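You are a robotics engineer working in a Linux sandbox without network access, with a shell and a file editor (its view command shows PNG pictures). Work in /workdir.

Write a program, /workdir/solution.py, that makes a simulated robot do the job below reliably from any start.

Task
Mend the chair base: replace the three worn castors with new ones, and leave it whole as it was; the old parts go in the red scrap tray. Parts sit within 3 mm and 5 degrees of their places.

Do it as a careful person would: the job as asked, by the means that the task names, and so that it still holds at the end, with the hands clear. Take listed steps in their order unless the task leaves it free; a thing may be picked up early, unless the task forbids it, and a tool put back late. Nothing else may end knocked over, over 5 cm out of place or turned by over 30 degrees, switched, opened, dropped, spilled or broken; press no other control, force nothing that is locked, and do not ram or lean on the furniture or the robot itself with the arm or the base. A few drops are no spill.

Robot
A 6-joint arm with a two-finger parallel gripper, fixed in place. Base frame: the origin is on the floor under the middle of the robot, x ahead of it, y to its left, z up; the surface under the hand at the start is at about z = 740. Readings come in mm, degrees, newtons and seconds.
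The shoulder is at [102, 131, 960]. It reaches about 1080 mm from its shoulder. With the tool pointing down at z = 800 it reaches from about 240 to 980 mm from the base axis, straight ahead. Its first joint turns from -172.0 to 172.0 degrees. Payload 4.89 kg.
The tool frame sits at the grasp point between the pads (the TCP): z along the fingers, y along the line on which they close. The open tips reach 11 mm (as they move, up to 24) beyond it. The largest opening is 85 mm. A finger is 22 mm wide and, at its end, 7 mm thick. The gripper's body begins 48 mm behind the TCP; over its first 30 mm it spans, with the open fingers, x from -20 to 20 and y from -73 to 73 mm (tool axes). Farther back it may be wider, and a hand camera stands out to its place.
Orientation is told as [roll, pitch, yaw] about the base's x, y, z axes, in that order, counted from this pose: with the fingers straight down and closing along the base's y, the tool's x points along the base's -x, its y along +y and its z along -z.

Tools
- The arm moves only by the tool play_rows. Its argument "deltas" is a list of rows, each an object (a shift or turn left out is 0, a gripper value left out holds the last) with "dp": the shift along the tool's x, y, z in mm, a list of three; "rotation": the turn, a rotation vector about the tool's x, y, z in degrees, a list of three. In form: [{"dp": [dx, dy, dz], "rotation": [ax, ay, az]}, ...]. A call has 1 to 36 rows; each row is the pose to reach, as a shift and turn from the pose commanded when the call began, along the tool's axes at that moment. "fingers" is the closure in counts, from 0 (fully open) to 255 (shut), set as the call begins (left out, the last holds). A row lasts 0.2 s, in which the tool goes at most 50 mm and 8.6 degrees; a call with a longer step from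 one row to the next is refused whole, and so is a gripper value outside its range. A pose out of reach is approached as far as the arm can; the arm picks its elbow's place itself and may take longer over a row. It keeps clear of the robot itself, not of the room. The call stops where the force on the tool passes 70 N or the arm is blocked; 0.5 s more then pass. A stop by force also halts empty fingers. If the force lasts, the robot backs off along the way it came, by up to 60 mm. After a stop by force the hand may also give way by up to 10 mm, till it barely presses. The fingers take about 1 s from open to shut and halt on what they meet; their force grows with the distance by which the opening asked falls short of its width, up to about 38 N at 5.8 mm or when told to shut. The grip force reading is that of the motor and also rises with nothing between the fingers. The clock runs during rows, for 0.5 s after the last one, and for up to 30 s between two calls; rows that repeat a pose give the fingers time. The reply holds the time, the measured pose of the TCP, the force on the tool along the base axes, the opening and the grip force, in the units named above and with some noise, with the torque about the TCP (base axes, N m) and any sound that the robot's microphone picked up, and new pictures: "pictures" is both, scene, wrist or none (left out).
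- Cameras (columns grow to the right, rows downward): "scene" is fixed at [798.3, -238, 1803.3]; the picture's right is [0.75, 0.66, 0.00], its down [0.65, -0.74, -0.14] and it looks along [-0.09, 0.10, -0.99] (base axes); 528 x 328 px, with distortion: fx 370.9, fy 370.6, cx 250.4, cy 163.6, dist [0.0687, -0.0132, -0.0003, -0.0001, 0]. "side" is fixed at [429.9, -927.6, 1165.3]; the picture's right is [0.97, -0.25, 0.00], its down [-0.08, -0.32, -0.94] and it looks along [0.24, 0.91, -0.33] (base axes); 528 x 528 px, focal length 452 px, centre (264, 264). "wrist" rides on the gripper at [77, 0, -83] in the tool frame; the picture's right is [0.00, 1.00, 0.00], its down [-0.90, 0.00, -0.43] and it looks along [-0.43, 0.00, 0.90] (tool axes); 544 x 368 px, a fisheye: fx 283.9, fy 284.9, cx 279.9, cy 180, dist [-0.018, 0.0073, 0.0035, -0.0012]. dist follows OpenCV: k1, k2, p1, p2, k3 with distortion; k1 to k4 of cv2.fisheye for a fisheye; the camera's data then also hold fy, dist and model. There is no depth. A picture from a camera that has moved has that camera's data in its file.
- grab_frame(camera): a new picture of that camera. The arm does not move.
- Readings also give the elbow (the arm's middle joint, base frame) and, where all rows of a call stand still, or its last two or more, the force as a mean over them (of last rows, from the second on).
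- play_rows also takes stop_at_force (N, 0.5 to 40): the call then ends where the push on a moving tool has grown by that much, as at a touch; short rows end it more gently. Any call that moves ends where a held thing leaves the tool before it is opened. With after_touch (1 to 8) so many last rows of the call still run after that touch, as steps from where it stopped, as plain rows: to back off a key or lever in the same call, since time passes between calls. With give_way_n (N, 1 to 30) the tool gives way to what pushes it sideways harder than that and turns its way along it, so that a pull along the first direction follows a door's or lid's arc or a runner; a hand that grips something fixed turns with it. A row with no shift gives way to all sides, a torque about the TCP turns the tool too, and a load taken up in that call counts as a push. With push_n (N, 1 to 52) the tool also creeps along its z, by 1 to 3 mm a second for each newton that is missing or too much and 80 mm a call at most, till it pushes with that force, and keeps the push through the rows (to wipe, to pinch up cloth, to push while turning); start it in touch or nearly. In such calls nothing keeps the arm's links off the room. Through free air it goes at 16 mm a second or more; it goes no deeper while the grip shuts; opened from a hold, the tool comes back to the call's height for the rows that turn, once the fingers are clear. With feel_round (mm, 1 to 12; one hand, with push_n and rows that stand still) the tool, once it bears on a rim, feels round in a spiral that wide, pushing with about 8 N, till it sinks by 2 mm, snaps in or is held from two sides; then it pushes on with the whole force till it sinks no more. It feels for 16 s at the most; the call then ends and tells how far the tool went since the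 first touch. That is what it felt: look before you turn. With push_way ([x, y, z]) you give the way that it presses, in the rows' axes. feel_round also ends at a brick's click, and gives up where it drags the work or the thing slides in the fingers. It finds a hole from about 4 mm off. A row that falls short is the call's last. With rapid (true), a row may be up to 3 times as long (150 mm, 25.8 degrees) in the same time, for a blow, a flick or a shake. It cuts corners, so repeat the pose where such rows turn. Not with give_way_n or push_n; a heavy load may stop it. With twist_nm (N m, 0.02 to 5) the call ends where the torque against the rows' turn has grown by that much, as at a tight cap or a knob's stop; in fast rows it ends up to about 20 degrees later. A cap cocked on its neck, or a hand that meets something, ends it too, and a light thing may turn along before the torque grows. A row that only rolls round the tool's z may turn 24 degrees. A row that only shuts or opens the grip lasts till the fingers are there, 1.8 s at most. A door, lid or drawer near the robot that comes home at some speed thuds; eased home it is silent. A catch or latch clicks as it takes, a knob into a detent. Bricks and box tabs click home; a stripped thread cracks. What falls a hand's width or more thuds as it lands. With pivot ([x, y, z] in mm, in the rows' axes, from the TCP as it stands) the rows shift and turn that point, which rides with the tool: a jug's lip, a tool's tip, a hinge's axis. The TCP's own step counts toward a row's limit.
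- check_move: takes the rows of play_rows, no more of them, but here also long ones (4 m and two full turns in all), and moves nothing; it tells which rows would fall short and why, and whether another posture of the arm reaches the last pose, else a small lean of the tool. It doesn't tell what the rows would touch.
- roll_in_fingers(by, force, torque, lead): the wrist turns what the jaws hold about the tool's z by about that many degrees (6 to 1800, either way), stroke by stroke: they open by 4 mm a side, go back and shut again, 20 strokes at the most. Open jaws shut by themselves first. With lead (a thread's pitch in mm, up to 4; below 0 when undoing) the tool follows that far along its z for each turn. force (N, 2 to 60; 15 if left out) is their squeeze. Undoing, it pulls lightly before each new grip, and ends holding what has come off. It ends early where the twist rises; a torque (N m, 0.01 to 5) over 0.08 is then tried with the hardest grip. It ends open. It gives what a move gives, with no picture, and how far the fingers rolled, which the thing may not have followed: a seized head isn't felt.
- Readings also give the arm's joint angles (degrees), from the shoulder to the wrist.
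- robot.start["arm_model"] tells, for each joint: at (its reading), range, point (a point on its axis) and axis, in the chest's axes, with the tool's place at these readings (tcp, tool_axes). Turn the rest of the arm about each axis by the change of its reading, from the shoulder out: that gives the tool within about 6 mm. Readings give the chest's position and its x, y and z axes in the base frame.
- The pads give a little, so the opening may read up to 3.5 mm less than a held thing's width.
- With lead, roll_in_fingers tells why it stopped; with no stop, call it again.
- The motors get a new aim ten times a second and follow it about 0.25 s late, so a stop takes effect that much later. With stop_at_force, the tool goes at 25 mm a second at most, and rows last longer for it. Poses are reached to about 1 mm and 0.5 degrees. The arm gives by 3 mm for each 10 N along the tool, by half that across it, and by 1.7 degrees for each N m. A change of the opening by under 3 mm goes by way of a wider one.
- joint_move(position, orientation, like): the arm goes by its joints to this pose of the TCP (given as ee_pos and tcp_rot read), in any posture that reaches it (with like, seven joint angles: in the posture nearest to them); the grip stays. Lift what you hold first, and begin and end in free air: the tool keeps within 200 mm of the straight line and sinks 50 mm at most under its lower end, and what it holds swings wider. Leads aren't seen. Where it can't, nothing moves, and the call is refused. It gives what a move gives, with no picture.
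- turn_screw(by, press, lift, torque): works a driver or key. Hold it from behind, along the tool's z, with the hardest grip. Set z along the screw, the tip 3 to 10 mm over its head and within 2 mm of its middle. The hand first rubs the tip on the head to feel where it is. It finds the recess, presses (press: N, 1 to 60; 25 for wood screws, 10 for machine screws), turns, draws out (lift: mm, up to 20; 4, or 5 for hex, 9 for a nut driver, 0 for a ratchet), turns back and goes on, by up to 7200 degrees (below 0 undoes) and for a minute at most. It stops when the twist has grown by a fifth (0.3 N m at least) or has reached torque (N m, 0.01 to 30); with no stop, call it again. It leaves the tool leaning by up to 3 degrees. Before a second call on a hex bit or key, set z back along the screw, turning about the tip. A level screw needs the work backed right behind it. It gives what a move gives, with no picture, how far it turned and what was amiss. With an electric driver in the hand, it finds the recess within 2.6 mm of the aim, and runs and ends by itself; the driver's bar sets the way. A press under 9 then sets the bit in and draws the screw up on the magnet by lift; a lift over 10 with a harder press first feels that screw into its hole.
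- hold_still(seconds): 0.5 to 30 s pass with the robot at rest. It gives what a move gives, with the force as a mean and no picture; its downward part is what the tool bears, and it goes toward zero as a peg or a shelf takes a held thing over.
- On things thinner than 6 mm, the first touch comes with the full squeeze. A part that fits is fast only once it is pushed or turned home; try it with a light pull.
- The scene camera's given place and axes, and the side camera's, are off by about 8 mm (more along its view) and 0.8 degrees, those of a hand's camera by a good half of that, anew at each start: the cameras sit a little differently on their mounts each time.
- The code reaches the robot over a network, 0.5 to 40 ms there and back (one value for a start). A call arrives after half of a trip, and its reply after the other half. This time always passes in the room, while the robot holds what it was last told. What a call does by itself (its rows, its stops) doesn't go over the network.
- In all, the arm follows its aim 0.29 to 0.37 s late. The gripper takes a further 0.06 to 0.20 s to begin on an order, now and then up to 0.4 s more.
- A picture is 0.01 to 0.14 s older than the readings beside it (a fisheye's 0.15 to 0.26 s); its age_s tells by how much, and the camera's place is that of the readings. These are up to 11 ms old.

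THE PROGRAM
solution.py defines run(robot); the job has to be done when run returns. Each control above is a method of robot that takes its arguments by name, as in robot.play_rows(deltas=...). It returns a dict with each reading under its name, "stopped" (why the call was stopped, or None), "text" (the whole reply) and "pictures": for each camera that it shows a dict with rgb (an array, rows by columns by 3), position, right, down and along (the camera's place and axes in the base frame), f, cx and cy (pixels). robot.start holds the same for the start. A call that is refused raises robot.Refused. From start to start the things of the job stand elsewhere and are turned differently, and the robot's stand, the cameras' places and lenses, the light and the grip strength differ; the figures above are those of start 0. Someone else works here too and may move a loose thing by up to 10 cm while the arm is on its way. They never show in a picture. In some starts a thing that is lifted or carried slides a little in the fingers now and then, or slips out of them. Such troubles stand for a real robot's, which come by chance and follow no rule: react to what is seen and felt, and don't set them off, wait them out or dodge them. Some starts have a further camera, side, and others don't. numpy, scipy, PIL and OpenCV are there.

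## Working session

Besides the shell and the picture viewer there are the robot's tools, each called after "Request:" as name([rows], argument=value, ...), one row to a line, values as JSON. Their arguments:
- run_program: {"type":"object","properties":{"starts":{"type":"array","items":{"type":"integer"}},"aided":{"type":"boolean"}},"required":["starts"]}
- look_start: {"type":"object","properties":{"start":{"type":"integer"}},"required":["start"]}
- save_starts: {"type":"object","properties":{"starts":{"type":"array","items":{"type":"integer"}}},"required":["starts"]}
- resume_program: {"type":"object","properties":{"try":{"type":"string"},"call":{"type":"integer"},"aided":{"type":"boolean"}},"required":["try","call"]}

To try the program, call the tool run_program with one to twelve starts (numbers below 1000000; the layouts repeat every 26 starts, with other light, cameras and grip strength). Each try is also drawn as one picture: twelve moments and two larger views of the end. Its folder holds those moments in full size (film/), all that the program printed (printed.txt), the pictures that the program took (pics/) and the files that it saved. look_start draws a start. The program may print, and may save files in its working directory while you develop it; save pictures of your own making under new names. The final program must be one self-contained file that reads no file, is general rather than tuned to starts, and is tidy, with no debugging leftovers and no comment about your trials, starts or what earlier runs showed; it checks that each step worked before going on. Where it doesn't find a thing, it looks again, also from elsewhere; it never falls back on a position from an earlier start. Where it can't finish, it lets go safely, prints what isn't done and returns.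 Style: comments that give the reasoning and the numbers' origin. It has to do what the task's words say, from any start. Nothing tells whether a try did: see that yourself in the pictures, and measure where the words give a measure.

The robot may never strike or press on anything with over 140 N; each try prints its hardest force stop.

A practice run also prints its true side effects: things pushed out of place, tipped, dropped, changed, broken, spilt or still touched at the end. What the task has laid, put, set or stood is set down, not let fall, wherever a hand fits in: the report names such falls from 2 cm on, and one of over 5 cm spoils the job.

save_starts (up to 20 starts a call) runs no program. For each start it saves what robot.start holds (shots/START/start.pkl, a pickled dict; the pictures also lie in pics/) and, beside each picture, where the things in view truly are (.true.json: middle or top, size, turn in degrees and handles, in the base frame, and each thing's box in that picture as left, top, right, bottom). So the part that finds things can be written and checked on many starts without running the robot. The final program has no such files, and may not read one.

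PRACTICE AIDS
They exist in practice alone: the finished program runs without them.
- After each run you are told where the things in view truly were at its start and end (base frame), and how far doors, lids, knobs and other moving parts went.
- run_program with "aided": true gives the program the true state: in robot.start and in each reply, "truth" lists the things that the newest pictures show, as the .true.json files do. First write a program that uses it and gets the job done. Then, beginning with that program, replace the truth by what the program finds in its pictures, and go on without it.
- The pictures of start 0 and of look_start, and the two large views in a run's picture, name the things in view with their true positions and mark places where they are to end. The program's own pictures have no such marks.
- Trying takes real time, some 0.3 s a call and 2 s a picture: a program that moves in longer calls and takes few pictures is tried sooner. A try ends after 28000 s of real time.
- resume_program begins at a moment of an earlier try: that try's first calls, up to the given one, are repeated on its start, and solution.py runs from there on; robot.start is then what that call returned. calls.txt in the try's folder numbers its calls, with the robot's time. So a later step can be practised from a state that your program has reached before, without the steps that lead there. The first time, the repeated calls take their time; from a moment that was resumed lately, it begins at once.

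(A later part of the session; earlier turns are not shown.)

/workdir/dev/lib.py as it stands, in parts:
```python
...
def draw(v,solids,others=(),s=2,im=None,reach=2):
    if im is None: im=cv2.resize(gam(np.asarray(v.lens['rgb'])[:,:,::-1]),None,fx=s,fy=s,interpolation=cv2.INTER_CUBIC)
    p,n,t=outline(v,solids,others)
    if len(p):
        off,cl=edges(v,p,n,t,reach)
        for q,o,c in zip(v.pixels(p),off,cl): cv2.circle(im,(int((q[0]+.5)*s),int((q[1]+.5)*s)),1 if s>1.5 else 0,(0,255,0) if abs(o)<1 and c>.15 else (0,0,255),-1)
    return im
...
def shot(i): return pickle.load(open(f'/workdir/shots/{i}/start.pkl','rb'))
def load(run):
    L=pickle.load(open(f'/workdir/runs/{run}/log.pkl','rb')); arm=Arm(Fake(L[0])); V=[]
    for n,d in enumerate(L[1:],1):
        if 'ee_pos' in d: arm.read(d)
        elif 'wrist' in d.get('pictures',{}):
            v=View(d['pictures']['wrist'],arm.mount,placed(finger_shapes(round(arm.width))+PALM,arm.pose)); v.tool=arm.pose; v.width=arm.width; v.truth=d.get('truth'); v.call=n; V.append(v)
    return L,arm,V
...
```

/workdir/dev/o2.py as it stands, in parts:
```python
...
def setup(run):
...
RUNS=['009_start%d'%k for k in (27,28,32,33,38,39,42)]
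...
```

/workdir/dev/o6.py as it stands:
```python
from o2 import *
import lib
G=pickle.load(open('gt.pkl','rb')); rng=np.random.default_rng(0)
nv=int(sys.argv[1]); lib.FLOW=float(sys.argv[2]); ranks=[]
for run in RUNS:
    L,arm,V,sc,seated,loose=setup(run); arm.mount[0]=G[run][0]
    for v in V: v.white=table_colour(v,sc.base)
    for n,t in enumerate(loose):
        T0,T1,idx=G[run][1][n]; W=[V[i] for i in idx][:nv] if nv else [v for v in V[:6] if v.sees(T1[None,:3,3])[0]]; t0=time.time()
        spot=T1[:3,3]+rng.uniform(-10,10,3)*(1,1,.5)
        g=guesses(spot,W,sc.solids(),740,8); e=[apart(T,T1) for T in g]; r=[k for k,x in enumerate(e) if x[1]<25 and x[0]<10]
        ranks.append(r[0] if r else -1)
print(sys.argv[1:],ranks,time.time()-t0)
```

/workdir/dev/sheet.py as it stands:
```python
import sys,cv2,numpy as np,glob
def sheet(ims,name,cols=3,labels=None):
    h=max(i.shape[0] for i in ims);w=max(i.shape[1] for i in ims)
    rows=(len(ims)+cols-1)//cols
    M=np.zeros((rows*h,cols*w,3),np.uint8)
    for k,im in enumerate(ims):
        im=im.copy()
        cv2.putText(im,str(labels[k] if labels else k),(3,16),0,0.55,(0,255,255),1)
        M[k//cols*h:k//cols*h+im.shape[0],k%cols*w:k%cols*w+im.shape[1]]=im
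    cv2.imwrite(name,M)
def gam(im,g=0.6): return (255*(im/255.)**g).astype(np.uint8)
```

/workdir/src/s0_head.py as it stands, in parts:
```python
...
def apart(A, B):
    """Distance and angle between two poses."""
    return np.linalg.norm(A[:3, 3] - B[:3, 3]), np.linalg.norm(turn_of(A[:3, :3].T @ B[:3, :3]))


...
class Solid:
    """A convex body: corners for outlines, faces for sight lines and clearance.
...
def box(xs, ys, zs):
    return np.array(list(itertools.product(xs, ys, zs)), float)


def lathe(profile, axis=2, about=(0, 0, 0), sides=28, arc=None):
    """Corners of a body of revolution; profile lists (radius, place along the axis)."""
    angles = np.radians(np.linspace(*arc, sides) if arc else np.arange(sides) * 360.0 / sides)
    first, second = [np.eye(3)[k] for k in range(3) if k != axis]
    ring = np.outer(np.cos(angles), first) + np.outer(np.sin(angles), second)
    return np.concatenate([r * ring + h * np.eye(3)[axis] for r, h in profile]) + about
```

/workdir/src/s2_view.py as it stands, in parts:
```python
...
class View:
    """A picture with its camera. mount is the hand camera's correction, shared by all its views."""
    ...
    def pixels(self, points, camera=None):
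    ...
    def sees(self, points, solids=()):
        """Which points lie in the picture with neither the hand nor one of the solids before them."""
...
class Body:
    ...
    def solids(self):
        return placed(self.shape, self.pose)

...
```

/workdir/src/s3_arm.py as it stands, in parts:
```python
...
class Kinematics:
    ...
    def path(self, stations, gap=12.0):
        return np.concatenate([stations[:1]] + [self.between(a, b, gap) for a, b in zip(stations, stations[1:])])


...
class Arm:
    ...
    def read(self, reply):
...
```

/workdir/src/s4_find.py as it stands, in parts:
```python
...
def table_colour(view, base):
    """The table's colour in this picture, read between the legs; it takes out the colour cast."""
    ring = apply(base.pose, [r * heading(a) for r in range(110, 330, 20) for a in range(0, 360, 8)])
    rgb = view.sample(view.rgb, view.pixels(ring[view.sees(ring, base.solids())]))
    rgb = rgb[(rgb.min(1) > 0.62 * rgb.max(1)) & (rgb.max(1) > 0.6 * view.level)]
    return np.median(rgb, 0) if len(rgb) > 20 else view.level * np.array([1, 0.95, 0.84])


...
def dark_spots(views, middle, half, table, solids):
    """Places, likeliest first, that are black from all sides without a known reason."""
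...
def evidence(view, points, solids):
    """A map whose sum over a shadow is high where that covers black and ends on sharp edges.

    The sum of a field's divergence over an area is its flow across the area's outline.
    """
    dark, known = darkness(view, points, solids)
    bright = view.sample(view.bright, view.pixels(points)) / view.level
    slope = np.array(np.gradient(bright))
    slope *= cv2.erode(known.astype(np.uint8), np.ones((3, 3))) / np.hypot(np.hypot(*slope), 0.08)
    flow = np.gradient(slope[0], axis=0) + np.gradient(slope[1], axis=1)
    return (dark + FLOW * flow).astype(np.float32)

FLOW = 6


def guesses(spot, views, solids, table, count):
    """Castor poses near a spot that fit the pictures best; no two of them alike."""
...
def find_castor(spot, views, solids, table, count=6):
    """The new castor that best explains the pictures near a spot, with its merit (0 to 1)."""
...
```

```bash
cd /workdir/dev && (python3 o6.py 2 15 & python3 o6.py 1 15; wait; python3 o6.py 2 30 & python3 o6.py 0 30; wait)
cd /workdir && python3 - <<'E'
s=open('src/s4_find.py').read()
s=s.replace("(dark + FLOW * flow).astype(np.float32)\n\nFLOW = 6\n","(dark + 15 * flow).astype(np.float32)\n")
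open('src/s4_find.py','w').write(s)
E
cat > dev/o7.py <<'E'
from o2 import *
G=pickle.load(open('gt.pkl','rb'))
for run in RUNS[int(sys.argv[1])::2]:
    L,arm,V,sc,seated,loose=setup(run); arm.mount[0]=G[run][0]
    for v in V: v.white=table_colour(v,sc.base)
    W=V[:6]; t0=time.time(); gt=[g[1] for g in G[run][1]]
    spots=dark_spots(W,sc.base.place,520,740,sc.solids()); print(run,len(spots),'%.1fs'%(time.time()-t0))
    for s in spots:
        U=[v for v in W if v.sees(s[None])[0]]
        d=[np.linalg.norm(s-T[:3,3]) for T in gt]; k=np.argmin(d)
        m,c=find_castor(s,U,sc.solids(),740)
        print('   ',s.round(),len(U),'d %.0f'%d[k],'merit %.2f'%m,c and '%.1f %.1f'%apart(c.pose,gt[k]),end=' | ')
        if d[k]<30:
            m,c=find_castor(s,[V[i] for i in G[run][1][k][2]][:3],sc.solids(),740); print('close %.2f'%m,'%.1f %.1f'%apart(c.pose,gt[k]),end='')
        print()
E
cd dev; python3 o7.py 0 > l0 & python3 o7.py 1 > l1; wait; cat l0 l1
```

```text
['1', '15'] [0, -1, -1, -1, -1, -1, 1, 0, -1, 1, -1, 0, 0, 0, -1, -1, -1, 1, 0, -1, -1] 0.40101122856140137
['2', '15'] [0, 0, 0, 1, 0, 0, 0, 1, 1, 0, 0, 0, 0, 0, 0, 0, 0, 0, 0, 0, 0] 0.576162576675415
['2', '30'] [0, 0, 0, 1, 0, 0, 0, 1, 1, 0, 0, 0, 0, 0, 0, 0, 0, 0, 0, 0, 0] 0.8833482265472412
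['0', '30'] [0, 1, 0, 0, 0, 0, 2, 0, 0, 0, 0, 0, 0, 0, 0, 0, 0, 0, 0, 0, 0] 0.9390406608581543
009_start27 10 0.4s
    [ 599. -285.  768.] 5 d 6 merit 0.80 0.5 0.9 | close 0.79 0.1 0.3
    [131. -15. 768.] 3 d 430 merit 0.22 428.8 130.9 | 
    [131.  27. 768.] 3 d 460 merit 0.22 429.5 130.1 | 
    [143.  75. 768.] 3 d 488 merit 0.32 504.6 71.9 | 
    [ 443. -303.  768.] 3 d 10 merit 0.84 0.5 1.8 | close 0.80 0.1 0.3
    [ 149. -105.  768.] 3 d 359 merit 0.32 358.7 157.3 | 
    [143. -57. 768.] 3 d 393 merit 0.19 373.7 140.7 | 
    [173.  -3. 796.] 3 d 410 merit 0.22 429.6 125.7 | 
    [173.  39. 796.] 3 d 442 merit 0.20 438.7 135.0 | 
    [131. 117. 768.] 2 d 529 merit 0.33 517.4 113.5 | 
009_start32 10 0.5s
    [ 765. -393.  768.] 5 d 7 merit 0.50 0.7 0.8 | close 0.73 0.0 0.1
    [489. -75. 768.] 6 d 6 merit 0.79 0.5 2.7 | close 0.73 0.1 1.0
    [ 429. -195.  796.] 3 d 6 merit 0.62 0.7 0.7 | close 0.81 0.2 0.1
    [ 153. -159.  768.] 3 d 283 merit 0.48 278.9 168.3 | 
    [141. -87. 768.] 2 d 312 merit 0.25 284.0 166.6 | 
    [159.  15. 768.] 2 d 339 merit 0.14 367.8 179.8 | 
    [165. -51. 768.] 2 d 306 merit 0.29 297.3 169.4 | 
    [ 171. -117.  768.] 2 d 275 merit 0.25 294.8 46.4 | 
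    [141. 105. 796.] 1 d 390 merit 0.40 384.3 112.7 | 
    [159.  57. 768.] 1 d 352 merit 0.44 350.9 113.6 | 
009_start38 10 0.5s
    [ 527. -329.  796.] 4 d 3 merit 0.61 0.3 1.3 | close 0.86 0.2 0.2
    [ 731. -287.  768.] 3 d 10 merit 0.85 0.5 0.4 | close 0.80 0.2 0.4
    [ 431. -293.  768.] 4 d 12 merit 0.53 0.4 1.7 | close 0.82 0.1 0.2
    [185.   7. 796.] 2 d 398 merit 0.22 427.6 66.0 | 
    [185.  49. 796.] 2 d 431 merit 0.40 470.6 144.8 | 
    [185. -35. 796.] 2 d 366 merit 0.31 384.0 158.6 | 
    [ 185. -155.  796.] 2 d 289 merit 0.45 297.7 117.3 | 
    [185. -77. 796.] 1 d 336 merit 0.39 355.1 127.8 | 
    [ 185. -605.  768.] 1 d 388 merit 0.32 387.3 122.8 | 
    [ 227. -605.  768.] 1 d 363 merit 0.42 373.8 102.4 | 
009_start42 10 0.4s
    [ 607. -445.  768.] 5 d 8 merit 0.84 0.5 1.1 | close 0.87 0.2 0.5
    [ 415. -337.  796.] 4 d 9 merit 0.48 0.5 179.9 | close 0.77 0.1 0.7
    [145. 101. 768.] 3 d 509 merit 0.31 506.3 149.3 | 
    [ 631. -235.  768.] 5 d 6 merit 0.82 0.5 1.2 | close 0.76 0.1 0.4
    [151. -31. 768.] 3 d 398 merit 0.18 413.4 177.4 | 
    [151.  59. 768.] 3 d 471 merit 0.28 478.9 58.4 | 
    [103. 107. 768.] 2 d 537 merit 0.26 530.7 100.8 | 
    [151.  11. 768.] 3 d 431 merit 0.17 415.1 178.0 | 
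    [145. -73. 768.] 2 d 371 merit 0.18 360.4 86.9 | 
    [115.  35. 768.] 2 d 472 merit 0.25 479.6 83.5 | 
009_start28 3 0.5s
    [ 655. -329.  768.] 6 d 17 merit 0.79 0.8 0.4 | close 0.77 0.2 0.2
    [ 763. -455.  768.] 5 d 15 merit 0.81 0.6 1.1 | close 0.71 0.2 0.2
    [ 757. -515.  768.] 5 d 8 merit 0.57 0.5 0.6 | close 0.76 0.1 0.1
009_start33 10 0.5s
    [431. 379. 768.] 4 d 9 merit 0.89 0.5 0.7 | close 0.86 0.1 0.1
    [341. 295. 768.] 5 d 5 merit 0.87 0.5 0.8 | close 0.81 0.1 0.2
    [779. 187. 768.] 6 d 9 merit 0.85 0.8 1.1 | close 0.73 0.4 0.6
    [149. 109. 768.] 2 d 263 merit 0.39 262.5 176.0 | 
    [155.  67. 768.] 1 d 290 merit 0.39 308.0 96.1 | 
    [149. -23. 768.] 1 d 368 merit 0.44 371.6 45.0 | 
    [149.  25. 768.] 1 d 328 merit 0.42 327.7 91.5 | 
    [ 53.  91. 768.] 1 d 349 merit 0.15 340.4 83.8 | 
    [ 125. -167.  768.] 1 d 507 merit 0.28 479.8 177.9 | 
    [ 113. -125.  768.] 1 d 474 merit 0.45 457.6 91.0 | 
009_start39 10 0.4s
    [ 833. -189.  768.] 5 d 10 merit 0.79 0.4 0.9 | close 0.77 0.2 0.4
    [ 599. -231.  768.] 6 d 4 merit 0.80 0.6 1.7 | close 0.76 0.1 1.3
    [ 455. -453.  796.] 4 d 5 merit 0.63 1.1 1.6 | close 0.78 0.2 0.5
    [185.   3. 796.] 2 d 474 merit 0.25 481.7 116.7 | 
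    [ 791. -183.  796.] 5 d 45 merit 0.41 11.0 160.0 | 
    [185.  45. 796.] 2 d 496 merit 0.27 500.5 116.0 | 
    [185. -39. 796.] 2 d 454 merit 0.27 468.0 117.1 | 
    [ 185. -171.  796.] 1 d 392 merit 0.81 388.3 135.8 | 
    [ 215. -141.  796.] 1 d 393 merit 0.41 413.5 168.9 | 
    [ 185. -111.  768.] 1 d 428 merit 0.40 441.0 127.7 | 
```

```bash
cd /workdir
python3 - <<'E'
import sys; sys.path.insert(0,'dev')
from lib import *
from scipy.optimize import least_squares
for i,pts in {2:[(25,275),(95,283),(172,243)],3:[(36,198),(86,229),(226,188)],14:[(312,263),(432,284),(461,258)]}.items():
    v=View(shot(i)['pictures']['side'])
    print(i,[least_squares(lambda p:v.pixels([*p,797])-np.array(o),[0,0]).x.round() for o in pts])
st=[Solid(box([-130,175],[-225,135],[730,800]),Solid.PALE),Solid(lathe([(95,0),(95,740)],sides=12),Solid.PALE),Solid(lathe([(225,0),(225,40),(130,130)],sides=12),Solid.PALE),Solid(lathe([(85,800),(85,1030)],about=(60,0,0),sides=12),Solid.PALE)]
L,arm,V=load('009_start27'); L2,arm,V2=load('009_start32'); 
vs=[View(shot(i)['pictures']['side']) for i in (2,3,9)]+[V[3],V[4],V[5],V2[3],V2[4],View(shot(2)['pictures']['scene'])]
sheet([draw(v,st,s=1) for v in vs],'dev/a.png',3)
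E
```

```text
2 [array([ -78., -231.]), array([ 138., -241.]), array([190., 113.])]
3 [array([ -50., -215.]), array([ 171., -207.]), array([178., 133.])]
14 [array([ 121., -242.]), array([89., 80.]), array([-144.,  113.])]
```

View /workdir/dev/a.png

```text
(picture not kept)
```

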